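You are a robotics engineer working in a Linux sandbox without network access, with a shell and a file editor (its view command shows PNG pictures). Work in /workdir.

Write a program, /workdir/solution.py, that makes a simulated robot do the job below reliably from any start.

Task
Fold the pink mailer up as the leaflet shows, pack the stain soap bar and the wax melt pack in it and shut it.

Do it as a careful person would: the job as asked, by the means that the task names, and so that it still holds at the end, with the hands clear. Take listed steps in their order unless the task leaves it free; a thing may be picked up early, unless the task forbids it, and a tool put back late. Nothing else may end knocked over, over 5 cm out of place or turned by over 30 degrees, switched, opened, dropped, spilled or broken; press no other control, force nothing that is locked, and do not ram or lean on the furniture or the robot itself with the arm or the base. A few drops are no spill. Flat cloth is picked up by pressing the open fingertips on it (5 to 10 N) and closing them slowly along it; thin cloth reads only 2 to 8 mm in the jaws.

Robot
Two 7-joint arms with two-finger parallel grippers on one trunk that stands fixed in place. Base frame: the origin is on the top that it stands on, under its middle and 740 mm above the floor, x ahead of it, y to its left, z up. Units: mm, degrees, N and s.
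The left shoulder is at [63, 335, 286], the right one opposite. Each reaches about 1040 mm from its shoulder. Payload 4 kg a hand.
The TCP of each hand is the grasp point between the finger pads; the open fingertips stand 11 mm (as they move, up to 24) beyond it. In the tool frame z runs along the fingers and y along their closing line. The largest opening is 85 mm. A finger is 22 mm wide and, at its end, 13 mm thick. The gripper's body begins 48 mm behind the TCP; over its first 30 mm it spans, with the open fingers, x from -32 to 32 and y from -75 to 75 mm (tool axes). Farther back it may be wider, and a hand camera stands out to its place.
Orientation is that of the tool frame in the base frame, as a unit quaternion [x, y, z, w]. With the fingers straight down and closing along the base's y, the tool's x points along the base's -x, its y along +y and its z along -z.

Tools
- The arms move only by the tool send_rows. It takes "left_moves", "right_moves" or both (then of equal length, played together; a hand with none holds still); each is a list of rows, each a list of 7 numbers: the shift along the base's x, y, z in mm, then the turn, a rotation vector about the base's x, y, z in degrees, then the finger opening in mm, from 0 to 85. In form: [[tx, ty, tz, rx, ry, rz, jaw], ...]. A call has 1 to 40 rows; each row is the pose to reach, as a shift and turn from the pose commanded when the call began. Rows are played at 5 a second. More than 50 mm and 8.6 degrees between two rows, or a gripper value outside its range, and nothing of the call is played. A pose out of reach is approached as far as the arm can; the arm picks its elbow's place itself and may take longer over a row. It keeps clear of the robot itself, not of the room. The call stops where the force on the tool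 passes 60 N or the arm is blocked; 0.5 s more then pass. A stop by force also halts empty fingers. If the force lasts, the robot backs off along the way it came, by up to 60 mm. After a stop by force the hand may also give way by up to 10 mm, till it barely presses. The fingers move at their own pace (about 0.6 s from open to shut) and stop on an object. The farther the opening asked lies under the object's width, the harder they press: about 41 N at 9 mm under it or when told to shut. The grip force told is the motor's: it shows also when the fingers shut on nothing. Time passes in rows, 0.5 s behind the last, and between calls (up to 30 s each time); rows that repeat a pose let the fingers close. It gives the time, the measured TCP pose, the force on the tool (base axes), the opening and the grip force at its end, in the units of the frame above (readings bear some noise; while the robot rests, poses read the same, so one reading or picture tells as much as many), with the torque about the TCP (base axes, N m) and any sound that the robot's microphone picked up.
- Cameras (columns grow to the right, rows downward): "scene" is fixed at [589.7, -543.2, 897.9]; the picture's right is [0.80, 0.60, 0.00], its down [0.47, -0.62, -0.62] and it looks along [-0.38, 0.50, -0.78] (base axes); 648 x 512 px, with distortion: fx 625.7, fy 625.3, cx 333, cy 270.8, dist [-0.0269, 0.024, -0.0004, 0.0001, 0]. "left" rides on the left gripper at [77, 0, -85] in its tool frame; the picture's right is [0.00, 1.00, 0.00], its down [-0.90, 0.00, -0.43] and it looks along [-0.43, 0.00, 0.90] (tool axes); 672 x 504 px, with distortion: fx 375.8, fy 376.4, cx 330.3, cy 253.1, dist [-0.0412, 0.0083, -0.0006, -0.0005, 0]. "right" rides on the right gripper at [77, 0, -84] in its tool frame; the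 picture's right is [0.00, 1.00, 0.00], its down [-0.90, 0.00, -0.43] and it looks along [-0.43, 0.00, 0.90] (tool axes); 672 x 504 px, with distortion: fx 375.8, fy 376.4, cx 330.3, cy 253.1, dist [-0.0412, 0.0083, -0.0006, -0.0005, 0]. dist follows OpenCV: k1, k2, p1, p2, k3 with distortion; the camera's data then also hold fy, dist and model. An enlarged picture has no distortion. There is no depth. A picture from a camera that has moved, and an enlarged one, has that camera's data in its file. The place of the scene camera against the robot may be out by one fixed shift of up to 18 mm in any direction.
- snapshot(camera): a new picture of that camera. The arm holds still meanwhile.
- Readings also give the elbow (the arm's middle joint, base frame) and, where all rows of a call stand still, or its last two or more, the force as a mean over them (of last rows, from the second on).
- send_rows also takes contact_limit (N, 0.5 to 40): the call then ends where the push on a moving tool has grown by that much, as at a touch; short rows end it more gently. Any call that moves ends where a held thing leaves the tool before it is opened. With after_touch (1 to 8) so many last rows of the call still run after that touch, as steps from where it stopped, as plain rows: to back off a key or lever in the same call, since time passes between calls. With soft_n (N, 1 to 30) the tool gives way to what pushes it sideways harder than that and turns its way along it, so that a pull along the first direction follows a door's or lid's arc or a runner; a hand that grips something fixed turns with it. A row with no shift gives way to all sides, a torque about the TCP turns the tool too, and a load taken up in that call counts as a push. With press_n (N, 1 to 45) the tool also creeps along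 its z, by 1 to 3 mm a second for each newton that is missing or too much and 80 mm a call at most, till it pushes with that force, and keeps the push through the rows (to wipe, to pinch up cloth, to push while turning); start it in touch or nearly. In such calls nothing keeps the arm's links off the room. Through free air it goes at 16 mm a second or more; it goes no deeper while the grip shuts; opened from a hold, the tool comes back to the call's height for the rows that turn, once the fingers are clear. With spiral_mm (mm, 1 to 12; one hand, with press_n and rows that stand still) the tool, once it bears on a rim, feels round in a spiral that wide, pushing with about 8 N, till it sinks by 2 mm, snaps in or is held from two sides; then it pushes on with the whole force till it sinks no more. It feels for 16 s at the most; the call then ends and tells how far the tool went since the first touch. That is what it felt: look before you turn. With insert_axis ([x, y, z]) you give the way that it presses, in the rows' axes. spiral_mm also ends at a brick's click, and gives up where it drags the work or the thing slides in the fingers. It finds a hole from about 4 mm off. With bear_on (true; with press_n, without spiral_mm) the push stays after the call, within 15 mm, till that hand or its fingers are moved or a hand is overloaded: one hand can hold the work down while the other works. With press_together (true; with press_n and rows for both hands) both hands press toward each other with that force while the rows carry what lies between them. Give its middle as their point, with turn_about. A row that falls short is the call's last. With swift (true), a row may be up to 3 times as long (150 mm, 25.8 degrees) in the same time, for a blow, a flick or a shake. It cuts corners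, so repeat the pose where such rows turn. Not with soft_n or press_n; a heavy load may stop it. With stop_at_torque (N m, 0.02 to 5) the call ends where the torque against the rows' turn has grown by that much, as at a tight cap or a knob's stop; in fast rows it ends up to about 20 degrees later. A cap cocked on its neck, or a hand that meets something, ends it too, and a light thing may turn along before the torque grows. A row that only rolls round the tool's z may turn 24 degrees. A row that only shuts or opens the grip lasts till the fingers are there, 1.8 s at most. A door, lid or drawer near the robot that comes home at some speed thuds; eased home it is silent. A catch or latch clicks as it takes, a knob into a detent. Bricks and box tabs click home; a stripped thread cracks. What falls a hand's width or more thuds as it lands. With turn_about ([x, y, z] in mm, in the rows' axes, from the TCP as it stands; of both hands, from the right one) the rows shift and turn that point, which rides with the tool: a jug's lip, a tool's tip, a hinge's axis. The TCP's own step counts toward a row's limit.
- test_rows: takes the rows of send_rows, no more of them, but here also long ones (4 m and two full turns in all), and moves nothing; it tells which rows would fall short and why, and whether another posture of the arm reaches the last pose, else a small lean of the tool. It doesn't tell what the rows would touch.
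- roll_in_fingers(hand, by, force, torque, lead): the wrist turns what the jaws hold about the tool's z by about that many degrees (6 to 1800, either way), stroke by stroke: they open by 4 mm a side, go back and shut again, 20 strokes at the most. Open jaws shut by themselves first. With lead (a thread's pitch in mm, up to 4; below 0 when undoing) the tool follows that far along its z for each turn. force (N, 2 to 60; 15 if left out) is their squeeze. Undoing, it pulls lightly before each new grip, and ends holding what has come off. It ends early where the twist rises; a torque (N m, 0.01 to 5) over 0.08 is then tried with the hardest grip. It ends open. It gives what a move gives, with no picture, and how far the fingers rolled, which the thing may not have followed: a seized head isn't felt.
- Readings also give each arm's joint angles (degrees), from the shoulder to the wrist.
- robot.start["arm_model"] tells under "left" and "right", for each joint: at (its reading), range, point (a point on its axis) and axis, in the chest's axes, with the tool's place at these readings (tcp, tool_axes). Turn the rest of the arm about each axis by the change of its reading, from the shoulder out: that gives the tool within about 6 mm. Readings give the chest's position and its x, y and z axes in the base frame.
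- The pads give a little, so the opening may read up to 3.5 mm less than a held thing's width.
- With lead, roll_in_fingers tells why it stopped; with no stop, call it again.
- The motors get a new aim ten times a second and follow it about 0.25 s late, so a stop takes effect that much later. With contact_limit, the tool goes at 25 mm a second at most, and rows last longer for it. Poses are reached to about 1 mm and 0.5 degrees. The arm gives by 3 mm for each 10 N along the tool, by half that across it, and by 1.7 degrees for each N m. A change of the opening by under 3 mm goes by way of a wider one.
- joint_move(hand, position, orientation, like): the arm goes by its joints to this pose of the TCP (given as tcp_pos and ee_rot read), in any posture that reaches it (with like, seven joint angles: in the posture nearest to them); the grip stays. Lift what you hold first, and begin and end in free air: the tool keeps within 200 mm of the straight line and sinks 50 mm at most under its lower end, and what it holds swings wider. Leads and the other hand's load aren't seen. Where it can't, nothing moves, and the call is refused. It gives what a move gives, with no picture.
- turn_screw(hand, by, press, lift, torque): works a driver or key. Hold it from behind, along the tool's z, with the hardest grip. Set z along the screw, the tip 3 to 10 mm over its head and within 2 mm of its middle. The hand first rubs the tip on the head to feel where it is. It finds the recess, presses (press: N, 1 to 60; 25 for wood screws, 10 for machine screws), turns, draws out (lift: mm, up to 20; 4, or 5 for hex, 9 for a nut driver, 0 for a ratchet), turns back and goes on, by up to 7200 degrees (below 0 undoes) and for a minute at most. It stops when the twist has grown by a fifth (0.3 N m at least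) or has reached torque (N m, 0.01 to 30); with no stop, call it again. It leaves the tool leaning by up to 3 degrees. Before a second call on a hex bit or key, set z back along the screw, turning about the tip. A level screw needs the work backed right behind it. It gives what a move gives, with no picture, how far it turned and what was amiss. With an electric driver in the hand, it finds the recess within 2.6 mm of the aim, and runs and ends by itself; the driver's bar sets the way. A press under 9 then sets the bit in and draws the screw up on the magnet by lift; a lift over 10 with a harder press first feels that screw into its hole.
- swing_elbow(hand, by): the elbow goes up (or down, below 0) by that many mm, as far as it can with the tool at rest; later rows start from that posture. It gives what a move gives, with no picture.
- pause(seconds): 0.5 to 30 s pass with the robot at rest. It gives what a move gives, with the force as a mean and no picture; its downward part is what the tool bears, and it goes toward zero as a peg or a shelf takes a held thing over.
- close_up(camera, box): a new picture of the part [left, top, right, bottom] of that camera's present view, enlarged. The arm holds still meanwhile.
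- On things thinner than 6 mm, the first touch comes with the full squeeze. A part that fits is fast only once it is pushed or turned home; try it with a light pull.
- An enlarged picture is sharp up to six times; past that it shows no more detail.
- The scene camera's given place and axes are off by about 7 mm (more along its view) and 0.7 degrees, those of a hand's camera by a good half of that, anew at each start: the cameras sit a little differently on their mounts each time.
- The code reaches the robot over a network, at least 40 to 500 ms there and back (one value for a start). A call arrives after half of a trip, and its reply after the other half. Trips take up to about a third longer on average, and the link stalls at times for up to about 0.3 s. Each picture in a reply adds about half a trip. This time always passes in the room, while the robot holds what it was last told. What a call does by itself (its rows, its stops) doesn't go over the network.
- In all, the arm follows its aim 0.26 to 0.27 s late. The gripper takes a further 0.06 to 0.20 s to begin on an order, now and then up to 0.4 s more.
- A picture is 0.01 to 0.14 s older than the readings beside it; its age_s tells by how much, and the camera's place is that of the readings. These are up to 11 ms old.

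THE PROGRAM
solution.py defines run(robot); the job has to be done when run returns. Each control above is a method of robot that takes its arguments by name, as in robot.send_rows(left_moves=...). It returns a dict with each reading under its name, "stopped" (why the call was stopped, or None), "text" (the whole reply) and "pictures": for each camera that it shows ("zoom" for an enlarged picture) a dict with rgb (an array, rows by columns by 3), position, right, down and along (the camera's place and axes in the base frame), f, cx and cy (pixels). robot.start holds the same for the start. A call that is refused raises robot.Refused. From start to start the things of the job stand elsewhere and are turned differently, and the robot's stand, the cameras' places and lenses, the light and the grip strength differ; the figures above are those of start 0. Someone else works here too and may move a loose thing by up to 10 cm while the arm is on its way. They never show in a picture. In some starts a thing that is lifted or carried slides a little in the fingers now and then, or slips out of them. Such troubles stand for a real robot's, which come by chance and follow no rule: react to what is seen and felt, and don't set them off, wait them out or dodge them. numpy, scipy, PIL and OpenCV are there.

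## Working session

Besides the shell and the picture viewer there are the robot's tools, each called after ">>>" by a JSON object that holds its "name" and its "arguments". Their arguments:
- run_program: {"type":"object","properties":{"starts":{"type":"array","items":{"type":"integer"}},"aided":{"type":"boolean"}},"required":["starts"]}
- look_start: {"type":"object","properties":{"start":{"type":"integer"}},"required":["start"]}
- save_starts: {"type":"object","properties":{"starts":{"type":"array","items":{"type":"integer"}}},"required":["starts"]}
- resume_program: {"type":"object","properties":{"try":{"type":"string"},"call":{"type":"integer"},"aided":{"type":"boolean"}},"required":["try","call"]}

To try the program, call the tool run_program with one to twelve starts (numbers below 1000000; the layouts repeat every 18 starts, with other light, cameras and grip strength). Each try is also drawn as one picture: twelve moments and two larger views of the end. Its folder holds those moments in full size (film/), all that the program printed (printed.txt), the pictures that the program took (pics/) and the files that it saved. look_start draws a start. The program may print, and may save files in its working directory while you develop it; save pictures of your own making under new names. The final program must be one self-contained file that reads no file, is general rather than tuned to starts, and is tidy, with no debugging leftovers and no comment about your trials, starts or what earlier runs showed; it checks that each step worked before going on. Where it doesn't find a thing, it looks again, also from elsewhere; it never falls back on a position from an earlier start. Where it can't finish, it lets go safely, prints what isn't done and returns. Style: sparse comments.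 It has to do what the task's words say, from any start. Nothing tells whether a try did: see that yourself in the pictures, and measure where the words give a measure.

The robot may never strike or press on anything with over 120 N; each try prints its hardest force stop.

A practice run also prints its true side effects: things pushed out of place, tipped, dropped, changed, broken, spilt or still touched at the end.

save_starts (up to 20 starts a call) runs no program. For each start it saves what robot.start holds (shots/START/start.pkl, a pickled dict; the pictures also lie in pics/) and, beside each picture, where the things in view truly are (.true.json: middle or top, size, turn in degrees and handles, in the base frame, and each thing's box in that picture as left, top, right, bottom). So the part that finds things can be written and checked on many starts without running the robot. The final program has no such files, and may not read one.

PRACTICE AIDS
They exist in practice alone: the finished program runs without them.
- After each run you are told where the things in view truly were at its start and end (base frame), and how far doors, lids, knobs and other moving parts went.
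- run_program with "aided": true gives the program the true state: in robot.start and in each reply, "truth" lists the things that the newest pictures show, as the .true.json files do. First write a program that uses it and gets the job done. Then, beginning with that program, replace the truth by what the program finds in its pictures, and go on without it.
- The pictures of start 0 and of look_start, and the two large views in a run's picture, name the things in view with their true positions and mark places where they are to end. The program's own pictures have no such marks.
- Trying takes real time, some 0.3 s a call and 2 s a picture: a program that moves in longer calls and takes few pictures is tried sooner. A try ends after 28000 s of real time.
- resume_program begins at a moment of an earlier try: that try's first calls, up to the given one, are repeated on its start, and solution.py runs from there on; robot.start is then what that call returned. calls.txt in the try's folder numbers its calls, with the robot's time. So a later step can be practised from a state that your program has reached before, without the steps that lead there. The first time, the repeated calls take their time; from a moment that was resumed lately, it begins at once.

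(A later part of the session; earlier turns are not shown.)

>>> {"name": "run_program", "arguments": {"starts": [132,111,112,99,114,104,160,161,163], "aided": true}}

```text
start 132: the program ran to its end; ended at 1115 s after 650 calls; force stops 1, the hardest at 60 N; side effects: none; picture: runs/093_start132/film.png
truly, at the start (base frame, mm): pink mailer middle [258.0, -431.0, 2.0], turned -47.0 degrees; stain soap bar middle [497.0, -502.0, 10.0], turned 24.0 degrees; pink mailer inside top [261.0, -429.0, 3.0], turned -47.0 degrees; wax melt pack middle [120.0, -111.0, 10.0], turned 130.0 degrees; leaflet middle [583.0, -130.0, 133.0], turned -38.0 degrees; pink mailer right back ear middle [406.0, -459.0, 2.0], turned to 0.0 degrees (shut 90.0, open 0.0); pink mailer right outer wall middle [347.0, -526.0, 2.0], turned to -0.0 degrees (shut 90.0, open 0.0); pink mailer right wall top middle [371.0, -552.0, 2.0], turned to 0.0 degrees (shut 90.0, open 0.0); pink mailer right lid wing middle [465.0, -388.0, 2.0], turned to 0.0 degrees (shut 90.0, open 0.0); pink mailer right inner wall middle [395.0, -577.0, 2.0], turned to 0.0 degrees (shut 90.0, open 0.0); pink mailer back wall middle [324.0, -369.0, 2.0], turned to -0.0 degrees (shut 90.0, open 0.0); pink mailer lid middle [389.0, -308.0, 2.0], turned to -0.0 degrees (shut 90.0, open 0.0); pink mailer right front ear middle [276.0, -581.0, 2.0], turned to -0.0 degrees (shut 90.0, open 0.0); pink mailer tuck flap middle [451.0, -250.0, 2.0], turned to -0.0 degrees (shut 90.0, open 0.0); pink mailer front wall middle [192.0, -493.0, 2.0], turned to 0.0 degrees (shut 90.0, open 0.0); pink mailer left back ear middle [240.0, -282.0, 2.0], turned to 0.0 degrees (shut 90.0, open 0.0)
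truly, at the end (base frame, mm): pink mailer right wall top middle [364.0, -293.0, 64.0], turned to 93.1 degrees (shut 90.0, open 0.0); pink mailer left wall top middle [281.0, -464.0, 64.0], turned to 93.3 degrees (shut 90.0, open 0.0); pink mailer left front ear middle [311.0, -479.0, 32.0], turned to 89.5 degrees (shut 90.0, open 0.0); pink mailer right outer wall middle [365.0, -290.0, 33.0], turned to 89.6 degrees (shut 90.0, open 0.0); pink mailer right front ear middle [394.0, -307.0, 32.0], turned to 89.5 degrees (shut 90.0, open 0.0); pink mailer left outer wall middle [280.0, -467.0, 33.0], turned to 89.6 degrees (shut 90.0, open 0.0); pink mailer right lid wing middle [360.0, -299.0, 39.0], turned to 89.0 degrees (shut 90.0, open 0.0); pink mailer left lid wing middle [284.0, -457.0, 39.0], turned to 89.0 degrees (shut 90.0, open 0.0); pink mailer right inner wall middle [362.0, -296.0, 33.0], turned to 86.2 degrees (shut 90.0, open 0.0); pink mailer left inner wall middle [283.0, -461.0, 33.0], turned to 86.1 degrees (shut 90.0, open 0.0); leaflet middle [583.0, -130.0, 133.0], turned -38.0 degrees; pink mailer lid middle [322.0, -378.0, 62.0], turned to 91.1 degrees (shut 90.0, open 0.0); pink mailer front wall middle [376.0, -404.0, 33.0], turned to 89.1 degrees (shut 90.0, open 0.0); pink mailer tuck flap middle [373.0, -403.0, 32.0], turned to 88.5 degrees (shut 90.0, open 0.0); pink mailer back wall middle [270.0, -353.0, 33.0], turned to 91.2 degrees (shut 90.0, open 0.0)
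truly, parts that move: pink mailer right back ear turns from 90 (shut) to 0 (open) degrees: 0 at the start, -11.2 to 132.3 on the way, 89.5 at the end; pink mailer right outer wall turns from 90 (shut) to 0 (open) degrees: -0 at the start, -0.2 to 90.5 on the way, 89.6 at the end; pink mailer right wall top turns from 90 (shut) to 0 (open) degrees: 0 at the start, -3.3 to 97.9 on the way, 93.1 at the end; pink mailer right lid wing turns from 90 (shut) to 0 (open) degrees: 0 at the start, 0 to 103.3 on the way, 89 at the end; pink mailer right inner wall turns from 90 (shut) to 0 (open) degrees: 0 at the start, -6.2 to 109.7 on the way, 86.2 at the end; pink mailer back wall turns from 90 (shut) to 0 (open) degrees: -0 at the start, -0 to 143 on the way, 91.2 at the end; pink mailer lid turns from 90 (shut) to 0 (open) degrees: -0 at the start, -17.9 to 91.1 on the way, 91.1 at the end; pink mailer right front ear turns from 90 (shut) to 0 (open) degrees: -0 at the start, -9.4 to 132.5 on the way, 89.5 at the end
DONE 650 1114 cpu 267

start 111: the program ran to its end; ended at 1064 s after 612 calls; force stops 3, the hardest at 60 N; side effects: none; picture: runs/093_start111/film.png
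truly, at the start (base frame, mm): pink mailer middle [207.0, 242.0, 2.0], turned 71.0 degrees; stain soap bar middle [213.0, 535.0, 10.0], turned 166.0 degrees; pink mailer inside top [203.0, 243.0, 3.0], turned 71.0 degrees; wax melt pack middle [90.0, -93.0, 10.0], turned -126.0 degrees; pink mailer left front ear middle [253.0, 98.0, 2.0], turned to -0.0 degrees (shut 90.0, open 0.0); pink mailer right inner wall middle [271.0, 430.0, 2.0], turned to 0.0 degrees (shut 90.0, open 0.0); pink mailer right wall top middle [260.0, 398.0, 2.0], turned to 0.0 degrees (shut 90.0, open 0.0); pink mailer front wall middle [293.0, 213.0, 2.0], turned to 0.0 degrees (shut 90.0, open 0.0); pink mailer right front ear middle [330.0, 328.0, 2.0], turned to -0.0 degrees (shut 90.0, open 0.0); pink mailer left wall top middle [155.0, 85.0, 2.0], turned to 0.0 degrees (shut 90.0, open 0.0); pink mailer left outer wall middle [166.0, 118.0, 2.0], turned to -0.0 degrees (shut 90.0, open 0.0); pink mailer left inner wall middle [144.0, 53.0, 2.0], turned to 0.0 degrees (shut 90.0, open 0.0); pink mailer right outer wall middle [249.0, 365.0, 2.0], turned to -0.0 degrees (shut 90.0, open 0.0); pink mailer right back ear middle [161.0, 385.0, 2.0], turned to 0.0 degrees (shut 90.0, open 0.0); pink mailer left back ear middle [84.0, 155.0, 2.0], turned to 0.0 degrees (shut 90.0, open 0.0)
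truly, at the end (base frame, mm): pink mailer middle [301.0, -14.0, 2.0], turned 94.0 degrees; pink mailer right wall top middle [295.0, 81.0, 64.0], turned to 93.3 degrees (shut 90.0, open 0.0); pink mailer left wall top middle [307.0, -109.0, 64.0], turned to 93.4 degrees (shut 90.0, open 0.0); pink mailer right outer wall middle [295.0, 84.0, 33.0], turned to 89.6 degrees (shut 90.0, open 0.0); pink mailer right front ear middle [328.0, 83.0, 32.0], turned to 89.5 degrees (shut 90.0, open 0.0); pink mailer left outer wall middle [307.0, -113.0, 33.0], turned to 89.6 degrees (shut 90.0, open 0.0); pink mailer right lid wing middle [295.0, 73.0, 39.0], turned to 89.0 degrees (shut 90.0, open 0.0); pink mailer left front ear middle [340.0, -107.0, 32.0], turned to 89.5 degrees (shut 90.0, open 0.0); pink mailer left lid wing middle [306.0, -102.0, 39.0], turned to 89.0 degrees (shut 90.0, open 0.0); pink mailer right inner wall middle [295.0, 77.0, 33.0], turned to 86.1 degrees (shut 90.0, open 0.0); pink mailer left inner wall middle [306.0, -105.0, 33.0], turned to 85.9 degrees (shut 90.0, open 0.0); pink mailer lid middle [301.0, -14.0, 62.0], turned to 91.1 degrees (shut 90.0, open 0.0); pink mailer front wall middle [360.0, -11.0, 33.0], turned to 89.1 degrees (shut 90.0, open 0.0); pink mailer tuck flap middle [357.0, -11.0, 32.0], turned to 88.5 degrees (shut 90.0, open 0.0); pink mailer back wall middle [243.0, -18.0, 33.0], turned to 91.2 degrees (shut 90.0, open 0.0)
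truly, parts that move: pink mailer left front ear turns from 90 (shut) to 0 (open) degrees: -0 at the start, -8.4 to 172 on the way, 89.5 at the end; pink mailer right inner wall turns from 90 (shut) to 0 (open) degrees: 0 at the start, 0 to 110.5 on the way, 86.1 at the end; pink mailer right wall top turns from 90 (shut) to 0 (open) degrees: 0 at the start, -3.6 to 98.7 on the way, 93.3 at the end; pink mailer front wall turns from 90 (shut) to 0 (open) degrees: 0 at the start, -0.8 to 142.3 on the way, 89.1 at the end; pink mailer right front ear turns from 90 (shut) to 0 (open) degrees: -0 at the start, -8.4 to 130.8 on the way, 89.5 at the end; pink mailer left wall top turns from 90 (shut) to 0 (open) degrees: 0 at the start, -3.5 to 100.1 on the way, 93.4 at the end; pink mailer left outer wall turns from 90 (shut) to 0 (open) degrees: -0 at the start, -0.2 to 90.4 on the way, 89.6 at the end; pink mailer left inner wall turns from 90 (shut) to 0 (open) degrees: 0 at the start, 0 to 111.9 on the way, 85.9 at the end
DONE 612 1063 cpu 183

start 112: the program ran to its end; ended at 933 s after 536 calls; force stops 0; side effects: none; picture: runs/093_start112/film.png
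truly, at the start (base frame, mm): pink mailer middle [209.0, 98.0, 2.0], turned 72.0 degrees; stain soap bar middle [224.0, 435.0, 10.0], turned 175.0 degrees; pink mailer inside top [205.0, 99.0, 3.0], turned 72.0 degrees; wax melt pack middle [269.0, -300.0, 10.0], turned -173.0 degrees; pink mailer left front ear middle [258.0, -44.0, 2.0], turned to -0.0 degrees (shut 90.0, open 0.0); pink mailer front wall middle [295.0, 71.0, 2.0], turned to 0.0 degrees (shut 90.0, open 0.0); pink mailer left outer wall middle [170.0, -26.0, 2.0], turned to -0.0 degrees (shut 90.0, open 0.0); pink mailer left wall top middle [159.0, -59.0, 2.0], turned to 0.0 degrees (shut 90.0, open 0.0); pink mailer right front ear middle [331.0, 187.0, 2.0], turned to -0.0 degrees (shut 90.0, open 0.0); pink mailer left inner wall middle [149.0, -92.0, 2.0], turned to 0.0 degrees (shut 90.0, open 0.0); pink mailer right inner wall middle [269.0, 288.0, 2.0], turned to 0.0 degrees (shut 90.0, open 0.0); pink mailer right wall top middle [259.0, 255.0, 2.0], turned to 0.0 degrees (shut 90.0, open 0.0); pink mailer right outer wall middle [248.0, 222.0, 2.0], turned to -0.0 degrees (shut 90.0, open 0.0); pink mailer left back ear middle [88.0, 9.0, 2.0], turned to 0.0 degrees (shut 90.0, open 0.0); pink mailer back wall middle [123.0, 125.0, 2.0], turned to -0.0 degrees (shut 90.0, open 0.0)
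truly, at the end (base frame, mm): pink mailer left wall top middle [308.0, -119.0, 64.0], turned to 93.5 degrees (shut 90.0, open 0.0); pink mailer right wall top middle [294.0, 71.0, 64.0], turned to 93.4 degrees (shut 90.0, open 0.0); pink mailer left front ear middle [341.0, -117.0, 32.0], turned to 89.5 degrees (shut 90.0, open 0.0); pink mailer left outer wall middle [309.0, -122.0, 33.0], turned to 89.6 degrees (shut 90.0, open 0.0); pink mailer left lid wing middle [307.0, -111.0, 39.0], turned to 89.0 degrees (shut 90.0, open 0.0); pink mailer right front ear middle [327.0, 73.0, 32.0], turned to 89.5 degrees (shut 90.0, open 0.0); pink mailer left inner wall middle [308.0, -115.0, 33.0], turned to 85.8 degrees (shut 90.0, open 0.0); pink mailer right outer wall middle [294.0, 74.0, 33.0], turned to 89.6 degrees (shut 90.0, open 0.0); pink mailer right lid wing middle [294.0, 63.0, 39.0], turned to 89.0 degrees (shut 90.0, open 0.0); pink mailer right inner wall middle [295.0, 67.0, 33.0], turned to 85.9 degrees (shut 90.0, open 0.0); pink mailer lid middle [301.0, -24.0, 62.0], turned to 91.1 degrees (shut 90.0, open 0.0); pink mailer front wall middle [361.0, -20.0, 33.0], turned to 89.1 degrees (shut 90.0, open 0.0); pink mailer tuck flap middle [358.0, -20.0, 32.0], turned to 88.5 degrees (shut 90.0, open 0.0); pink mailer back wall middle [243.0, -28.0, 33.0], turned to 91.2 degrees (shut 90.0, open 0.0)
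truly, parts that move: pink mailer left front ear turns from 90 (shut) to 0 (open) degrees: -0 at the start, -8.5 to 172 on the way, 89.5 at the end; pink mailer front wall turns from 90 (shut) to 0 (open) degrees: 0 at the start, -1 to 142.4 on the way, 89.1 at the end; pink mailer left outer wall turns from 90 (shut) to 0 (open) degrees: -0 at the start, -0.1 to 90.4 on the way, 89.6 at the end; pink mailer left wall top turns from 90 (shut) to 0 (open) degrees: 0 at the start, -3.8 to 101.3 on the way, 93.5 at the end; pink mailer right front ear turns from 90 (shut) to 0 (open) degrees: -0 at the start, -8.5 to 132.7 on the way, 89.5 at the end; pink mailer left inner wall turns from 90 (shut) to 0 (open) degrees: 0 at the start, 0 to 110.7 on the way, 85.8 at the end; pink mailer right inner wall turns from 90 (shut) to 0 (open) degrees: 0 at the start, -1.2 to 110.8 on the way, 85.9 at the end; pink mailer right wall top turns from 90 (shut) to 0 (open) degrees: 0 at the start, -3.6 to 102.8 on the way, 93.4 at the end
DONE 536 932 cpu 173

start 99: the program ran to its end; ended at 855 s after 520 calls; force stops 0; side effects: none; picture: runs/093_start99/film.png
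truly, at the start (base frame, mm): pink mailer middle [229.0, 4.0, 2.0], turned 75.0 degrees; stain soap bar middle [178.0, 354.0, 10.0], turned -17.0 degrees; pink mailer inside top [225.0, 5.0, 3.0], turned 75.0 degrees; wax melt pack middle [69.0, -220.0, 10.0], turned -32.0 degrees; pink mailer left front ear middle [283.0, -136.0, 2.0], turned to -0.0 degrees (shut 90.0, open 0.0); pink mailer front wall middle [316.0, -20.0, 2.0], turned to 0.0 degrees (shut 90.0, open 0.0); pink mailer right front ear middle [346.0, 97.0, 2.0], turned to -0.0 degrees (shut 90.0, open 0.0); pink mailer left outer wall middle [195.0, -122.0, 2.0], turned to -0.0 degrees (shut 90.0, open 0.0); pink mailer left wall top middle [186.0, -155.0, 2.0], turned to 0.0 degrees (shut 90.0, open 0.0); pink mailer left inner wall middle [177.0, -188.0, 2.0], turned to 0.0 degrees (shut 90.0, open 0.0); pink mailer right inner wall middle [281.0, 196.0, 2.0], turned to 0.0 degrees (shut 90.0, open 0.0); pink mailer right outer wall middle [263.0, 129.0, 2.0], turned to -0.0 degrees (shut 90.0, open 0.0); pink mailer right wall top middle [272.0, 163.0, 2.0], turned to 0.0 degrees (shut 90.0, open 0.0); pink mailer left back ear middle [111.0, -90.0, 2.0], turned to 0.0 degrees (shut 90.0, open 0.0); pink mailer back wall middle [141.0, 27.0, 2.0], turned to -0.0 degrees (shut 90.0, open 0.0)
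truly, at the end (base frame, mm): pink mailer middle [301.0, -6.0, 2.0], turned 92.0 degrees; pink mailer left wall top middle [304.0, -101.0, 64.0], turned to 94.4 degrees (shut 90.0, open 0.0); pink mailer right wall top middle [298.0, 89.0, 64.0], turned to 93.8 degrees (shut 90.0, open 0.0); pink mailer left front ear middle [338.0, -100.0, 32.0], turned to 89.5 degrees (shut 90.0, open 0.0); pink mailer left outer wall middle [305.0, -105.0, 33.0], turned to 89.6 degrees (shut 90.0, open 0.0); pink mailer right front ear middle [331.0, 90.0, 32.0], turned to 89.5 degrees (shut 90.0, open 0.0); pink mailer left lid wing middle [304.0, -93.0, 39.0], turned to 89.0 degrees (shut 90.0, open 0.0); pink mailer right outer wall middle [298.0, 92.0, 33.0], turned to 89.6 degrees (shut 90.0, open 0.0); pink mailer left inner wall middle [304.0, -97.0, 33.0], turned to 84.9 degrees (shut 90.0, open 0.0); pink mailer right lid wing middle [298.0, 81.0, 39.0], turned to 89.0 degrees (shut 90.0, open 0.0); pink mailer right inner wall middle [298.0, 85.0, 33.0], turned to 85.5 degrees (shut 90.0, open 0.0); pink mailer lid middle [301.0, -6.0, 62.0], turned to 91.1 degrees (shut 90.0, open 0.0); pink mailer front wall middle [361.0, -4.0, 33.0], turned to 88.9 degrees (shut 90.0, open 0.0); pink mailer tuck flap middle [358.0, -4.0, 32.0], turned to 88.5 degrees (shut 90.0, open 0.0); pink mailer back wall middle [243.0, -8.0, 33.0], turned to 91.2 degrees (shut 90.0, open 0.0)
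truly, parts that move: pink mailer left front ear turns from 90 (shut) to 0 (open) degrees: -0 at the start, -8.8 to 172 on the way, 89.5 at the end; pink mailer front wall turns from 90 (shut) to 0 (open) degrees: 0 at the start, -2.1 to 142.5 on the way, 88.9 at the end; pink mailer right front ear turns from 90 (shut) to 0 (open) degrees: -0 at the start, -8.8 to 129.1 on the way, 89.5 at the end; pink mailer left outer wall turns from 90 (shut) to 0 (open) degrees: -0 at the start, -0.2 to 90.4 on the way, 89.6 at the end; pink mailer left wall top turns from 90 (shut) to 0 (open) degrees: 0 at the start, -3.5 to 96.1 on the way, 94.4 at the end; pink mailer left inner wall turns from 90 (shut) to 0 (open) degrees: 0 at the start, 0 to 111 on the way, 84.9 at the end; pink mailer right inner wall turns from 90 (shut) to 0 (open) degrees: 0 at the start, -3.9 to 109.6 on the way, 85.5 at the end; pink mailer right outer wall turns from 90 (shut) to 0 (open) degrees: -0 at the start, -0.1 to 90.4 on the way, 89.6 at the end
DONE 520 855 cpu 170

start 114: the program ran to its end; ended at 1143 s after 665 calls; force stops 0; side effects: none; picture: runs/093_start114/film.png
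truly, at the start (base frame, mm): pink mailer middle [258.0, -432.0, 2.0], turned -47.0 degrees; stain soap bar middle [497.0, -503.0, 10.0], turned 24.0 degrees; pink mailer inside top [261.0, -429.0, 3.0], turned -47.0 degrees; leaflet middle [583.0, -130.0, 133.0], turned -38.0 degrees; pink mailer right back ear middle [406.0, -459.0, 2.0], turned to 0.0 degrees (shut 90.0, open 0.0); pink mailer right inner wall middle [394.0, -577.0, 2.0], turned to 0.0 degrees (shut 90.0, open 0.0); pink mailer right lid wing middle [465.0, -389.0, 2.0], turned to 0.0 degrees (shut 90.0, open 0.0); pink mailer right wall top middle [371.0, -552.0, 2.0], turned to 0.0 degrees (shut 90.0, open 0.0); pink mailer right outer wall middle [347.0, -526.0, 2.0], turned to -0.0 degrees (shut 90.0, open 0.0); pink mailer tuck flap middle [451.0, -250.0, 2.0], turned to -0.0 degrees (shut 90.0, open 0.0); pink mailer back wall middle [324.0, -369.0, 2.0], turned to -0.0 degrees (shut 90.0, open 0.0); pink mailer left lid wing middle [314.0, -228.0, 2.0], turned to 0.0 degrees (shut 90.0, open 0.0); pink mailer lid middle [389.0, -309.0, 2.0], turned to -0.0 degrees (shut 90.0, open 0.0); pink mailer right front ear middle [276.0, -581.0, 2.0], turned to -0.0 degrees (shut 90.0, open 0.0); pink mailer front wall middle [192.0, -493.0, 2.0], turned to 0.0 degrees (shut 90.0, open 0.0)
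truly, at the end (base frame, mm): pink mailer middle [324.0, -350.0, 2.0], turned 70.0 degrees; pink mailer right wall top middle [356.0, -261.0, 64.0], turned to 93.6 degrees (shut 90.0, open 0.0); pink mailer left wall top middle [291.0, -440.0, 64.0], turned to 93.6 degrees (shut 90.0, open 0.0); pink mailer left front ear middle [322.0, -451.0, 32.0], turned to 89.5 degrees (shut 90.0, open 0.0); pink mailer right front ear middle [387.0, -272.0, 32.0], turned to 89.5 degrees (shut 90.0, open 0.0); pink mailer right outer wall middle [357.0, -258.0, 33.0], turned to 89.6 degrees (shut 90.0, open 0.0); pink mailer left outer wall middle [290.0, -443.0, 33.0], turned to 89.6 degrees (shut 90.0, open 0.0); pink mailer right lid wing middle [353.0, -268.0, 39.0], turned to 89.0 degrees (shut 90.0, open 0.0); pink mailer left lid wing middle [293.0, -432.0, 39.0], turned to 89.0 degrees (shut 90.0, open 0.0); pink mailer right inner wall middle [355.0, -264.0, 33.0], turned to 85.8 degrees (shut 90.0, open 0.0); pink mailer left inner wall middle [292.0, -436.0, 33.0], turned to 85.7 degrees (shut 90.0, open 0.0); leaflet middle [583.0, -130.0, 133.0], turned -38.0 degrees; pink mailer lid middle [323.0, -350.0, 62.0], turned to 91.1 degrees (shut 90.0, open 0.0); pink mailer front wall middle [380.0, -371.0, 33.0], turned to 89.1 degrees (shut 90.0, open 0.0); pink mailer tuck flap middle [377.0, -370.0, 32.0], turned to 88.5 degrees (shut 90.0, open 0.0); pink mailer back wall middle [269.0, -330.0, 33.0], turned to 91.2 degrees (shut 90.0, open 0.0)
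truly, parts that move: pink mailer right back ear turns from 90 (shut) to 0 (open) degrees: 0 at the start, -12.8 to 131.7 on the way, 89.5 at the end; pink mailer right inner wall turns from 90 (shut) to 0 (open) degrees: 0 at the start, -1.2 to 109.6 on the way, 85.8 at the end; pink mailer right lid wing turns from 90 (shut) to 0 (open) degrees: 0 at the start, 0 to 103.4 on the way, 89 at the end; pink mailer right wall top turns from 90 (shut) to 0 (open) degrees: 0 at the start, -3.5 to 95.2 on the way, 93.6 at the end; pink mailer right outer wall turns from 90 (shut) to 0 (open) degrees: -0 at the start, -0.1 to 90.4 on the way, 89.6 at the end; pink mailer tuck flap turns from 90 (shut) to 0 (open) degrees: -0 at the start, -0 to 111.3 on the way, 88.5 at the end; pink mailer back wall turns from 90 (shut) to 0 (open) degrees: -0 at the start, -0 to 143.8 on the way, 91.2 at the end; pink mailer left lid wing turns from 90 (shut) to 0 (open) degrees: 0 at the start, -0.3 to 103.3 on the way, 89 at the end
DONE 665 1142 cpu 270

start 104: the program ran to its end; ended at 898 s after 525 calls; force stops 1, the hardest at 60 N; side effects: none; picture: runs/093_start104/film.png
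truly, at the start (base frame, mm): pink mailer middle [385.0, 151.0, 2.0], turned 6.0 degrees; stain soap bar middle [656.0, 528.0, 10.0], turned 117.0 degrees; pink mailer inside top [385.0, 154.0, 3.0], turned 6.0 degrees; wax melt pack middle [176.0, -29.0, 10.0], turned 12.0 degrees; pink mailer front wall middle [396.0, 61.0, 2.0], turned to 0.0 degrees (shut 90.0, open 0.0); leaflet middle [302.0, 579.0, 133.0], turned 34.0 degrees; pink mailer left front ear middle [275.0, 48.0, 2.0], turned to -0.0 degrees (shut 90.0, open 0.0); pink mailer right lid wing middle [475.0, 342.0, 2.0], turned to 0.0 degrees (shut 90.0, open 0.0); pink mailer tuck flap middle [355.0, 414.0, 2.0], turned to -0.0 degrees (shut 90.0, open 0.0); pink mailer left outer wall middle [256.0, 136.0, 2.0], turned to -0.0 degrees (shut 90.0, open 0.0); pink mailer right front ear middle [516.0, 76.0, 2.0], turned to -0.0 degrees (shut 90.0, open 0.0); pink mailer lid middle [365.0, 329.0, 2.0], turned to -0.0 degrees (shut 90.0, open 0.0); pink mailer left wall top middle [222.0, 132.0, 2.0], turned to 0.0 degrees (shut 90.0, open 0.0); pink mailer right outer wall middle [515.0, 165.0, 2.0], turned to -0.0 degrees (shut 90.0, open 0.0); pink mailer back wall middle [375.0, 241.0, 2.0], turned to -0.0 degrees (shut 90.0, open 0.0); pink mailer left inner wall middle [188.0, 128.0, 2.0], turned to 0.0 degrees (shut 90.0, open 0.0)
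truly, at the end (base frame, mm): pink mailer left wall top middle [407.0, -41.0, 64.0], turned to 93.0 degrees (shut 90.0, open 0.0); pink mailer right wall top middle [482.0, 134.0, 64.0], turned to 93.3 degrees (shut 90.0, open 0.0); pink mailer left front ear middle [437.0, -54.0, 32.0], turned to 89.5 degrees (shut 90.0, open 0.0); pink mailer left outer wall middle [405.0, -44.0, 33.0], turned to 89.6 degrees (shut 90.0, open 0.0); pink mailer right front ear middle [512.0, 120.0, 32.0], turned to 89.5 degrees (shut 90.0, open 0.0); pink mailer left lid wing middle [409.0, -34.0, 39.0], turned to 89.0 degrees (shut 90.0, open 0.0); pink mailer right outer wall middle [483.0, 137.0, 33.0], turned to 89.6 degrees (shut 90.0, open 0.0); pink mailer left inner wall middle [408.0, -38.0, 33.0], turned to 86.4 degrees (shut 90.0, open 0.0); pink mailer right lid wing middle [478.0, 127.0, 39.0], turned to 89.0 degrees (shut 90.0, open 0.0); pink mailer right inner wall middle [480.0, 130.0, 33.0], turned to 86.0 degrees (shut 90.0, open 0.0); pink mailer lid middle [444.0, 46.0, 62.0], turned to 91.1 degrees (shut 90.0, open 0.0); pink mailer front wall middle [499.0, 23.0, 33.0], turned to 89.1 degrees (shut 90.0, open 0.0); pink mailer tuck flap middle [496.0, 24.0, 32.0], turned to 88.5 degrees (shut 90.0, open 0.0); pink mailer back wall middle [391.0, 69.0, 33.0], turned to 91.2 degrees (shut 90.0, open 0.0)
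truly, parts that move: pink mailer front wall turns from 90 (shut) to 0 (open) degrees: 0 at the start, -0.7 to 141.8 on the way, 89.1 at the end; pink mailer left front ear turns from 90 (shut) to 0 (open) degrees: -0 at the start, -7.7 to 133.2 on the way, 89.5 at the end; pink mailer right lid wing turns from 90 (shut) to 0 (open) degrees: 0 at the start, -0.1 to 103.3 on the way, 89 at the end; pink mailer tuck flap turns from 90 (shut) to 0 (open) degrees: -0 at the start, -0 to 111.8 on the way, 88.5 at the end; pink mailer left outer wall turns from 90 (shut) to 0 (open) degrees: -0 at the start, -0.1 to 90.4 on the way, 89.6 at the end; pink mailer right front ear turns from 90 (shut) to 0 (open) degrees: -0 at the start, -7.7 to 172 on the way, 89.5 at the end; pink mailer lid turns from 90 (shut) to 0 (open) degrees: -0 at the start, -17.9 to 91.1 on the way, 91.1 at the end; pink mailer left wall top turns from 90 (shut) to 0 (open) degrees: 0 at the start, -3.5 to 97.2 on the way, 93 at the end
DONE 525 898 cpu 172

start 160: the program ran to its end; ended at 891 s after 511 calls; force stops 0; side effects: none; picture: runs/093_start160/film.png
truly, at the start (base frame, mm): pink mailer middle [221.0, 38.0, 2.0], turned 129.0 degrees; stain soap bar middle [181.0, 335.0, 10.0], turned -14.0 degrees; pink mailer inside top [218.0, 35.0, 3.0], turned 129.0 degrees; wax melt pack middle [267.0, -240.0, 10.0], turned -178.0 degrees; pink mailer left inner wall middle [346.0, -118.0, 2.0], turned to 0.0 degrees (shut 90.0, open 0.0); pink mailer left wall top middle [324.0, -91.0, 2.0], turned to 0.0 degrees (shut 90.0, open 0.0); pink mailer left front ear middle [367.0, -1.0, 2.0], turned to -0.0 degrees (shut 90.0, open 0.0); pink mailer left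 outer wall middle [302.0, -64.0, 2.0], turned to -0.0 degrees (shut 90.0, open 0.0); pink mailer left back ear middle [227.0, -113.0, 2.0], turned to 0.0 degrees (shut 90.0, open 0.0); pink mailer front wall middle [292.0, 94.0, 2.0], turned to 0.0 degrees (shut 90.0, open 0.0); pink mailer left lid wing middle [150.0, -161.0, 2.0], turned to 0.0 degrees (shut 90.0, open 0.0); pink mailer back wall middle [150.0, -19.0, 2.0], turned to -0.0 degrees (shut 90.0, open 0.0); pink mailer right front ear middle [215.0, 188.0, 2.0], turned to -0.0 degrees (shut 90.0, open 0.0); pink mailer lid middle [81.0, -75.0, 2.0], turned to -0.0 degrees (shut 90.0, open 0.0)
truly, at the end (base frame, mm): pink mailer middle [305.0, -12.0, 2.0], turned 91.0 degrees; pink mailer left wall top middle [307.0, -107.0, 64.0], turned to 93.5 degrees (shut 90.0, open 0.0); pink mailer right wall top middle [302.0, 83.0, 64.0], turned to 93.8 degrees (shut 90.0, open 0.0); pink mailer left outer wall middle [307.0, -110.0, 33.0], turned to 89.6 degrees (shut 90.0, open 0.0); pink mailer right front ear middle [336.0, 84.0, 32.0], turned to 89.5 degrees (shut 90.0, open 0.0); pink mailer left lid wing middle [306.0, -99.0, 39.0], turned to 89.0 degrees (shut 90.0, open 0.0); pink mailer right outer wall middle [302.0, 87.0, 33.0], turned to 89.6 degrees (shut 90.0, open 0.0); pink mailer left inner wall middle [307.0, -103.0, 33.0], turned to 85.8 degrees (shut 90.0, open 0.0); pink mailer right lid wing middle [302.0, 76.0, 39.0], turned to 89.0 degrees (shut 90.0, open 0.0); pink mailer right inner wall middle [302.0, 80.0, 33.0], turned to 85.6 degrees (shut 90.0, open 0.0); pink mailer lid middle [304.0, -12.0, 62.0], turned to 91.1 degrees (shut 90.0, open 0.0); pink mailer front wall middle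 [364.0, -10.0, 33.0], turned to 89.1 degrees (shut 90.0, open 0.0); pink mailer tuck flap middle [361.0, -10.0, 32.0], turned to 88.5 degrees (shut 90.0, open 0.0); pink mailer back wall middle [246.0, -13.0, 33.0], turned to 91.2 degrees (shut 90.0, open 0.0)
truly, parts that move: pink mailer left inner wall turns from 90 (shut) to 0 (open) degrees: 0 at the start, -3.3 to 110.6 on the way, 85.8 at the end; pink mailer left wall top turns from 90 (shut) to 0 (open) degrees: 0 at the start, -3.6 to 96.1 on the way, 93.5 at the end; pink mailer left front ear turns from 90 (shut) to 0 (open) degrees: -0 at the start, -8.3 to 172 on the way, 89.5 at the end; pink mailer left outer wall turns from 90 (shut) to 0 (open) degrees: -0 at the start, -0.1 to 90.4 on the way, 89.6 at the end; pink mailer left back ear turns from 90 (shut) to 0 (open) degrees: 0 at the start, -11.8 to 172 on the way, 89.5 at the end; pink mailer front wall turns from 90 (shut) to 0 (open) degrees: 0 at the start, -2 to 142.2 on the way, 89.1 at the end; pink mailer left lid wing turns from 90 (shut) to 0 (open) degrees: 0 at the start, -1.6 to 104 on the way, 89 at the end; pink mailer back wall turns from 90 (shut) to 0 (open) degrees: -0 at the start, -0.8 to 143.2 on the way, 91.2 at the end
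DONE 511 890 cpu 167

start 161: the program ran to its end; ended at 1195 s after 618 calls; force stops 0; side effects: none; picture: runs/093_start161/film.png
truly, at the start (base frame, mm): pink mailer middle [56.0, -164.0, 2.0], turned -89.0 degrees; stain soap bar middle [229.0, -371.0, 10.0], turned 148.0 degrees; pink mailer inside top [60.0, -163.0, 3.0], turned -89.0 degrees; wax melt pack middle [189.0, 110.0, 10.0], turned 89.0 degrees; leaflet middle [528.0, -121.0, 133.0], turned -97.0 degrees; pink mailer tuck flap middle [321.0, -158.0, 2.0], turned to -0.0 degrees (shut 90.0, open 0.0); pink mailer left lid wing middle [234.0, -49.0, 2.0], turned to 0.0 degrees (shut 90.0, open 0.0); pink mailer right lid wing middle [238.0, -270.0, 2.0], turned to 0.0 degrees (shut 90.0, open 0.0); pink mailer lid middle [235.0, -160.0, 2.0], turned to -0.0 degrees (shut 90.0, open 0.0)
truly, at the end (base frame, mm): pink mailer middle [281.0, -24.0, 2.0], turned 89.0 degrees; pink mailer left wall top middle [280.0, -119.0, 64.0], turned to 93.5 degrees (shut 90.0, open 0.0); pink mailer right wall top middle [282.0, 71.0, 64.0], turned to 93.7 degrees (shut 90.0, open 0.0); pink mailer right front ear middle [316.0, 71.0, 32.0], turned to 89.5 degrees (shut 90.0, open 0.0); pink mailer left outer wall middle [280.0, -123.0, 33.0], turned to 89.6 degrees (shut 90.0, open 0.0); pink mailer left front ear middle [314.0, -120.0, 32.0], turned to 89.5 degrees (shut 90.0, open 0.0); pink mailer right outer wall middle [283.0, 74.0, 33.0], turned to 89.6 degrees (shut 90.0, open 0.0); pink mailer left lid wing middle [280.0, -112.0, 39.0], turned to 89.0 degrees (shut 90.0, open 0.0); pink mailer right lid wing middle [282.0, 63.0, 39.0], turned to 89.0 degrees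 (shut 90.0, open 0.0); pink mailer left inner wall middle [281.0, -116.0, 33.0], turned to 85.9 degrees (shut 90.0, open 0.0); pink mailer right inner wall middle [282.0, 67.0, 33.0], turned to 85.6 degrees (shut 90.0, open 0.0); pink mailer lid middle [281.0, -24.0, 62.0], turned to 91.1 degrees (shut 90.0, open 0.0); pink mailer front wall middle [341.0, -25.0, 33.0], turned to 89.1 degrees (shut 90.0, open 0.0); pink mailer tuck flap middle [338.0, -25.0, 32.0], turned to 88.5 degrees (shut 90.0, open 0.0); leaflet middle [528.0, -121.0, 133.0], turned -97.0 degrees; pink mailer back wall middle [223.0, -24.0, 33.0], turned to 91.2 degrees (shut 90.0, open 0.0)
truly, parts that move: pink mailer tuck flap turns from 90 (shut) to 0 (open) degrees: -0 at the start, -0 to 114.4 on the way, 88.5 at the end; pink mailer left lid wing turns from 90 (shut) to 0 (open) degrees: 0 at the start, -0.8 to 103.9 on the way, 89 at the end; pink mailer right lid wing turns from 90 (shut) to 0 (open) degrees: 0 at the start, 0 to 103.5 on the way, 89 at the end; pink mailer lid turns from 90 (shut) to 0 (open) degrees: -0 at the start, -17.8 to 91.1 on the way, 91.1 at the end; pink mailer left back ear turns from 90 (shut) to 0 (open) degrees: 0 at the start, -10.7 to 172 on the way, 89.5 at the end; pink mailer left wall top turns from 90 (shut) to 0 (open) degrees: 0 at the start, -3.7 to 97.8 on the way, 93.5 at the end; pink mailer left inner wall turns from 90 (shut) to 0 (open) degrees: 0 at the start, 0 to 110.8 on the way, 85.9 at the end; pink mailer left outer wall turns from 90 (shut) to 0 (open) degrees: -0 at the start, -0.5 to 90.4 on the way, 89.6 at the end
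DONE 618 1193 cpu 257

start 163: the program ran to its end; ended at 1135 s after 614 calls; force stops 0; side effects: none; picture: runs/093_start163/film.png
truly, at the start (base frame, mm): pink mailer middle [183.0, -58.0, 2.0], turned -138.0 degrees; stain soap bar middle [220.0, -491.0, 10.0], turned 170.0 degrees; pink mailer inside top [185.0, -61.0, 3.0], turned -138.0 degrees; wax melt pack middle [11.0, 214.0, 10.0], turned -128.0 degrees; leaflet middle [537.0, -120.0, 133.0], turned -95.0 degrees; pink mailer left lid wing middle [385.0, -119.0, 2.0], turned to 0.0 degrees (shut 90.0, open 0.0); pink mailer left back ear middle [333.0, -44.0, 2.0], turned to 0.0 degrees (shut 90.0, open 0.0); pink mailer lid middle [302.0, -192.0, 2.0], turned to -0.0 degrees (shut 90.0, open 0.0); pink mailer left inner wall middle [332.0, 75.0, 2.0], turned to 0.0 degrees (shut 90.0, open 0.0); pink mailer left wall top middle [306.0, 52.0, 2.0], turned to 0.0 degrees (shut 90.0, open 0.0); pink mailer tuck flap middle [359.0, -256.0, 2.0], turned to -0.0 degrees (shut 90.0, open 0.0); pink mailer left outer wall middle [280.0, 29.0, 2.0], turned to -0.0 degrees (shut 90.0, open 0.0); pink mailer back wall middle [243.0, -126.0, 2.0], turned to -0.0 degrees (shut 90.0, open 0.0); pink mailer left front ear middle [214.0, 89.0, 2.0], turned to -0.0 degrees (shut 90.0, open 0.0)
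truly, at the end (base frame, mm): pink mailer middle [287.0, -5.0, 2.0], turned 94.0 degrees; pink mailer left wall top middle [293.0, -100.0, 64.0], turned to 93.9 degrees (shut 90.0, open 0.0); pink mailer right wall top middle [281.0, 90.0, 64.0], turned to 94.0 degrees (shut 90.0, open 0.0); pink mailer right front ear middle [314.0, 92.0, 32.0], turned to 89.5 degrees (shut 90.0, open 0.0); pink mailer left outer wall middle [293.0, -103.0, 33.0], turned to 89.6 degrees (shut 90.0, open 0.0); pink mailer left front ear middle [326.0, -98.0, 32.0], turned to 89.5 degrees (shut 90.0, open 0.0); pink mailer left lid wing middle [291.0, -92.0, 39.0], turned to 89.0 degrees (shut 90.0, open 0.0); pink mailer right outer wall middle [281.0, 93.0, 33.0], turned to 89.6 degrees (shut 90.0, open 0.0); pink mailer left inner wall middle [292.0, -96.0, 33.0], turned to 85.4 degrees (shut 90.0, open 0.0); pink mailer right lid wing middle [281.0, 82.0, 39.0], turned to 89.0 degrees (shut 90.0, open 0.0); pink mailer right inner wall middle [281.0, 86.0, 33.0], turned to 85.4 degrees (shut 90.0, open 0.0); pink mailer lid middle [286.0, -5.0, 62.0], turned to 91.1 degrees (shut 90.0, open 0.0); leaflet middle [538.0, -120.0, 133.0], turned -95.0 degrees; pink mailer front wall middle [346.0, -1.0, 33.0], turned to 89.1 degrees (shut 90.0, open 0.0); pink mailer tuck flap middle [343.0, -2.0, 32.0], turned to 88.5 degrees (shut 90.0, open 0.0); pink mailer back wall middle [228.0, -9.0, 33.0], turned to 91.2 degrees (shut 90.0, open 0.0)
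truly, parts that move: pink mailer left lid wing turns from 90 (shut) to 0 (open) degrees: 0 at the start, 0 to 103.5 on the way, 89 at the end; pink mailer left back ear turns from 90 (shut) to 0 (open) degrees: 0 at the start, -10.5 to 172 on the way, 89.5 at the end; pink mailer lid turns from 90 (shut) to 0 (open) degrees: -0 at the start, -18.1 to 91.1 on the way, 91.1 at the end; pink mailer left inner wall turns from 90 (shut) to 0 (open) degrees: 0 at the start, 0 to 111.2 on the way, 85.4 at the end; pink mailer left wall top turns from 90 (shut) to 0 (open) degrees: 0 at the start, -3.6 to 101.4 on the way, 93.9 at the end; pink mailer tuck flap turns from 90 (shut) to 0 (open) degrees: -0 at the start, -0 to 113.5 on the way, 88.5 at the end; pink mailer left outer wall turns from 90 (shut) to 0 (open) degrees: -0 at the start, -0.2 to 90.5 on the way, 89.6 at the end; pink mailer back wall turns from 90 (shut) to 0 (open) degrees: -0 at the start, -0 to 142.4 on the way, 91.2 at the end
DONE 614 1134 cpu 247
```

```bash
cd /workdir; grep -nE "LETGO|FAILED|passed its limit|blocked|thud" runs/093_*/log.txt | cut -c1-230; for r in runs/093_start*; do echo "== $r"; grep -nE "w3[2-5]\.[0-9] .*r?[rl]i=" $r/log.txt | grep -E "tip\[-?8[0-9],-?[0-9],1[0-9]\]" | cut -d: -f1 | while read n; do sed -n "$((n+2)),$((n+10))p" $r/log.txt | grep -v "==" | sed -E 's/ q\[[^]]*\]//; s/^#[0-9]+ t[0-9]+ . //; s/ e\[[^]]*\]//' | awk '/w2[56]|w[56][0-9]/{print; exit} {print}' | cut -c1-60 | tr '\n' '|'; echo; done; done
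```

```text
runs/093_start104/log.txt:209:    ['stopped in row 2 (right hand): the force on the tool passed its limit at 60 N (the readings are from after the stop); the commanded pose is now the measured one']
runs/093_start104/log.txt:210:LETGO 249 the right hand was stopped (stopped in row 2 (right hand): the force on the tool passed its limit at ['first_side', 'lock_side', 'roll_side', 'move', 'require']
runs/093_start111/log.txt:227:    ['stopped in row 2 (left hand): the force on the tool passed its limit at 60 N (the readings are from after the stop); the commanded pose is now the measured one']
runs/093_start111/log.txt:228:LETGO 270 the left hand was stopped (stopped in row 2 (left hand): the force on the tool passed its limit at 6 ['first_side', 'lock_side', 'roll_side', 'move', 'require']
runs/093_start111/log.txt:326:    ['stopped in row 2 (right hand): the force on the tool passed its limit at 60 N (the readings are from after the stop); the commanded pose is now the measured one']
runs/093_start111/log.txt:327:LETGO 369 the right hand was stopped (stopped in row 2 (right hand): the force on the tool passed its limit at ['second_side', 'lock_side', 'roll_side', 'move', 'require']
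runs/093_start111/log.txt:351:    ['stopped in row 2 (right hand): the force on the tool passed its limit at 60 N (the readings are from after the stop); the commanded pose is now the measured one']
runs/093_start111/log.txt:352:LETGO 392 the right hand was stopped (stopped in row 2 (right hand): the force on the tool passed its limit at ['second_side', 'lock_side', 'roll_side', 'move', 'require']
runs/093_start112/log.txt:338:LETGO 396 the stain soap bar was not caught ['pack', 'pick', 'require']
runs/093_start114/log.txt:402:LETGO 465 the right hand was stopped (stopped in row 8 (right hand): the force on the tool changed by as much  ['pack', 'pick', 'move', 'require']
runs/093_start132/log.txt:369:    ['stopped in row 2 (right hand): the force on the tool passed its limit at 60 N (the readings are from after the stop); the commanded pose is now the measured one']
runs/093_start132/log.txt:370:LETGO 427 the right hand was stopped (stopped in row 2 (right hand): the force on the tool passed its limit at ['second_side', 'lock_side', 'roll_side', 'move', 'require']
runs/093_start99/log.txt:363:LETGO 413 the wax melt pack is not in the mailer ['pack', 'require']
== runs/093_start104
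tip[-95,4,17] F[-6.2,-0.1,20.8] w9.2 |tip[-95,4,17] F[-6.4,2.2,30.2] w9.2 |tip[-95,3,15] F[-5.5,1.6,34.9] w9.2 li=107 lt=73|tip[-95,3,12] F[-5.9,1.5,35.1] w9.2 li=101 lt=79 lbe=90 B=84|tip[-95,3,12] F[-0.7,-0.2,0.3] w9.2 |tip[-95,3,12] F[-0.3,0.0,0.1] w9.2 |   SOUND 249 heard: click, click|tip[-95,1,3] F[-1.2,0.7,2.1] w16.6 F=84|    ['stopped in row 2 (right hand): the force on the tool p|
tip[95,1,17] F[0.1,7.0,26.7] w9.8 |   SOUND 341 heard: click, click|tip[95,2,16] F[0.2,9.4,34.2] w9.8 ri=100 rt=80|tip[96,1,8] F[0.2,0.1,0.5] w26.3 |
== runs/093_start111
tip[95,0,14] F[-1.2,0.5,18.1] w9.1 ri=105 rt=75|tip[95,0,14] F[1.9,2.0,30.1] w9.1 |tip[95,0,14] F[1.1,5.0,42.1] w9.1 ri=102 rt=79|tip[95,0,14] F[0.5,0.2,0.3] w9.1 lbe=63|tip[95,0,14] F[0.3,-0.0,0.2] w9.1 |tip[95,0,3] F[-0.4,-0.6,-0.6] w31.2 lfe=60 F=88|    ['stopped in row 2 (left hand): the force on the tool pa|LETGO 270 the left hand was stopped (stopped in row 2 (left |tip[94,0,5] F[-0.0,-0.0,0.9] w51.2 lbe=61 B=89|
tip[-95,1,14] F[-1.9,3.6,23.2] w9.3 li=105 lt=75|tip[-95,1,10] F[1.4,3.1,23.8] w9.2 li=103 lt=78|tip[-95,1,10] F[0.5,4.3,35.2] w9.2 |tip[-95,1,10] F[0.2,-0.0,0.6] w9.2 |tip[-95,1,10] F[0.3,0.1,-0.0] w9.2 |tip[-96,0,4] F[-0.0,-0.3,-0.4] w35.0 li=101|    ['stopped in row 2 (right hand): the force on the tool p|LETGO 369 the right hand was stopped (stopped in row 2 (righ|tip[97,2,70] F[0.8,0.0,2.3] w0.0 |
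tip[-95,2,16] F[-2.0,3.6,23.8] w9.3 |tip[-95,2,16] F[-1.3,5.9,36.7] w9.3 |tip[-95,2,16] F[0.2,-0.5,0.6] w9.3 |tip[-95,2,16] F[-0.1,-0.1,0.3] w9.3 |tip[-95,2,3] F[2.0,1.5,7.0] w49.7 |    ['stopped in row 2 (right hand): the force on the tool p|LETGO 392 the right hand was stopped (stopped in row 2 (righ|tip[93,1,70] F[0.1,-0.5,2.8] w0.0 |tip[97,-16,106] F[-0.7,0.1,0.6] w0.0 |
== runs/093_start112
   SOUND 284 heard: click, click|tip[95,2,15] F[1.0,3.9,22.8] w9.6 ri=100 rt=80|tip[95,2,8] F[0.5,0.2,-0.5] w25.8 |
tip[-95,0,17] F[-2.0,5.2,32.8] w9.5 |tip[-95,0,17] F[-2.6,5.6,47.3] w9.5 li=109 lt=71|tip[-95,0,17] F[0.0,-0.0,0.2] w9.5 |tip[-95,0,17] F[0.1,-0.1,-0.4] w9.5 |   SOUND 359 heard: click, click|tip[-95,-1,0] F[2.5,2.6,21.8] w63.2 li=97 lt=82|
== runs/093_start114
tip[95,0,18] F[5.4,-3.0,17.3] w9.6 |tip[95,0,17] F[4.9,-3.0,22.5] w9.6 ri=102 rt=78|   SOUND 349 heard: click, click|tip[95,0,16] F[3.9,-3.2,25.3] w9.6 ri=100 rt=80|tip[95,-1,8] F[-1.0,-0.3,0.0] w26.2 B=86|
   SOUND 419 heard: click, click|tip[-95,-1,18] F[3.4,4.2,26.4] w9.4 li=100 lt=81|tip[-94,-1,8] F[-0.6,0.7,0.5] w26.3 |
== runs/093_start132
tip[95,-2,17] F[5.8,-2.0,16.3] w9.3 |tip[95,-2,17] F[4.5,-3.1,23.0] w9.3 |tip[95,-2,17] F[4.8,-3.5,27.9] w9.3 |tip[95,-2,16] F[8.0,-3.9,33.4] w9.6 ri=100 rt=80|   SOUND 353 heard: click, click|tip[95,-2,16] F[0.2,0.3,0.2] w9.1 F=87|tip[92,-1,1] F[-2.9,-0.6,19.3] w27.9 B=87|tip[100,-3,62] F[-0.5,-0.2,0.1] w26.3 |
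tip[-95,0,18] F[2.9,2.6,25.9] w9.0 |tip[-95,0,17] F[5.9,5.3,37.6] w9.0 li=106 lt=74|tip[-95,0,17] F[-0.7,0.0,0.0] w9.0 |tip[-95,0,17] F[-0.1,0.1,-0.3] w9.0 |   SOUND 427 heard: click, click|tip[-92,0,3] F[0.8,-0.2,-0.5] w18.3 li=100 lt=80|    ['stopped in row 2 (right hand): the force on the tool p|LETGO 427 the right hand was stopped (stopped in row 2 (righ|tip[93,2,71] F[-0.7,-0.5,2.8] w0.0 |
tip[-94,1,7] F[-0.4,-0.6,-0.1] w26.1 |
== runs/093_start160
tip[95,-1,17] F[3.4,3.5,32.0] w10.1 ri=103 rt=77|   SOUND 268 heard: click, click|tip[95,-1,14] F[1.4,4.3,33.1] w10.1 ri=99 rt=81|tip[96,0,7] F[-1.1,-0.2,0.7] w26.4 |
tip[-95,0,18] F[-1.7,5.2,30.0] w9.3 li=108 lt=72|   SOUND 346 heard: click, click|tip[-95,0,13] F[-1.6,3.9,31.8] w9.3 li=100 lt=80|tip[-96,0,7] F[-0.5,0.8,-1.5] w26.6 |
== runs/093_start161
   SOUND 359 heard: click, click|tip[95,1,15] F[-0.9,2.1,26.3] w9.2 ri=100 rt=80|tip[97,0,8] F[0.0,0.7,0.6] w26.4 |
tip[-95,0,15] F[-5.3,1.9,20.2] w9.0 li=104 lt=76|tip[-95,0,15] F[-3.1,1.4,28.4] w9.0 |tip[-95,0,15] F[-3.4,3.7,36.8] w9.0 li=102 lt=78|tip[-95,0,15] F[0.1,0.0,0.3] w9.0 |tip[-95,0,15] F[0.2,-0.3,-0.3] w9.0 |   SOUND 433 heard: click, click|tip[-95,-1,0] F[2.6,1.3,16.6] w62.9 li=96 lt=83|
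== runs/093_start163
tip[95,1,18] F[-3.3,3.5,30.8] w9.2 ri=107 rt=73|   SOUND 355 heard: click, click|tip[95,1,14] F[-2.7,4.5,36.0] w9.2 ri=99 rt=82|tip[97,2,8] F[0.3,0.3,-0.8] w26.7 |
tip[-95,1,15] F[-4.6,1.8,16.7] w9.2 li=107 lt=74|tip[-95,1,12] F[-2.8,2.5,21.1] w9.2 li=104 lt=76|tip[-95,1,11] F[-2.6,4.3,29.5] w9.2 |tip[-95,1,11] F[-3.2,4.3,35.8] w9.2 li=101 lt=80|   SOUND 429 heard: click, click|tip[-95,0,11] F[-0.3,0.2,0.4] w9.2 |tip[-94,1,1] F[3.1,1.1,18.9] w28.0 |tip[-100,4,68] F[-0.2,0.2,0.7] w26.3 |
== runs/093_start99
tip[95,0,18] F[3.0,3.3,28.0] w9.2 ri=108 rt=72|   SOUND 253 heard: click, click|tip[95,0,15] F[2.0,5.4,35.8] w9.2 ri=98 rt=82|tip[96,1,8] F[1.0,-0.3,-0.1] w26.5 |
tip[-95,0,17] F[-3.5,3.5,31.0] w9.5 li=105 lt=76|   SOUND 329 heard: click, click|tip[-95,0,14] F[-2.3,4.7,34.6] w9.5 li=99 lt=81|tip[-93,1,7] F[-1.1,0.8,-0.5] w26.5 |
```

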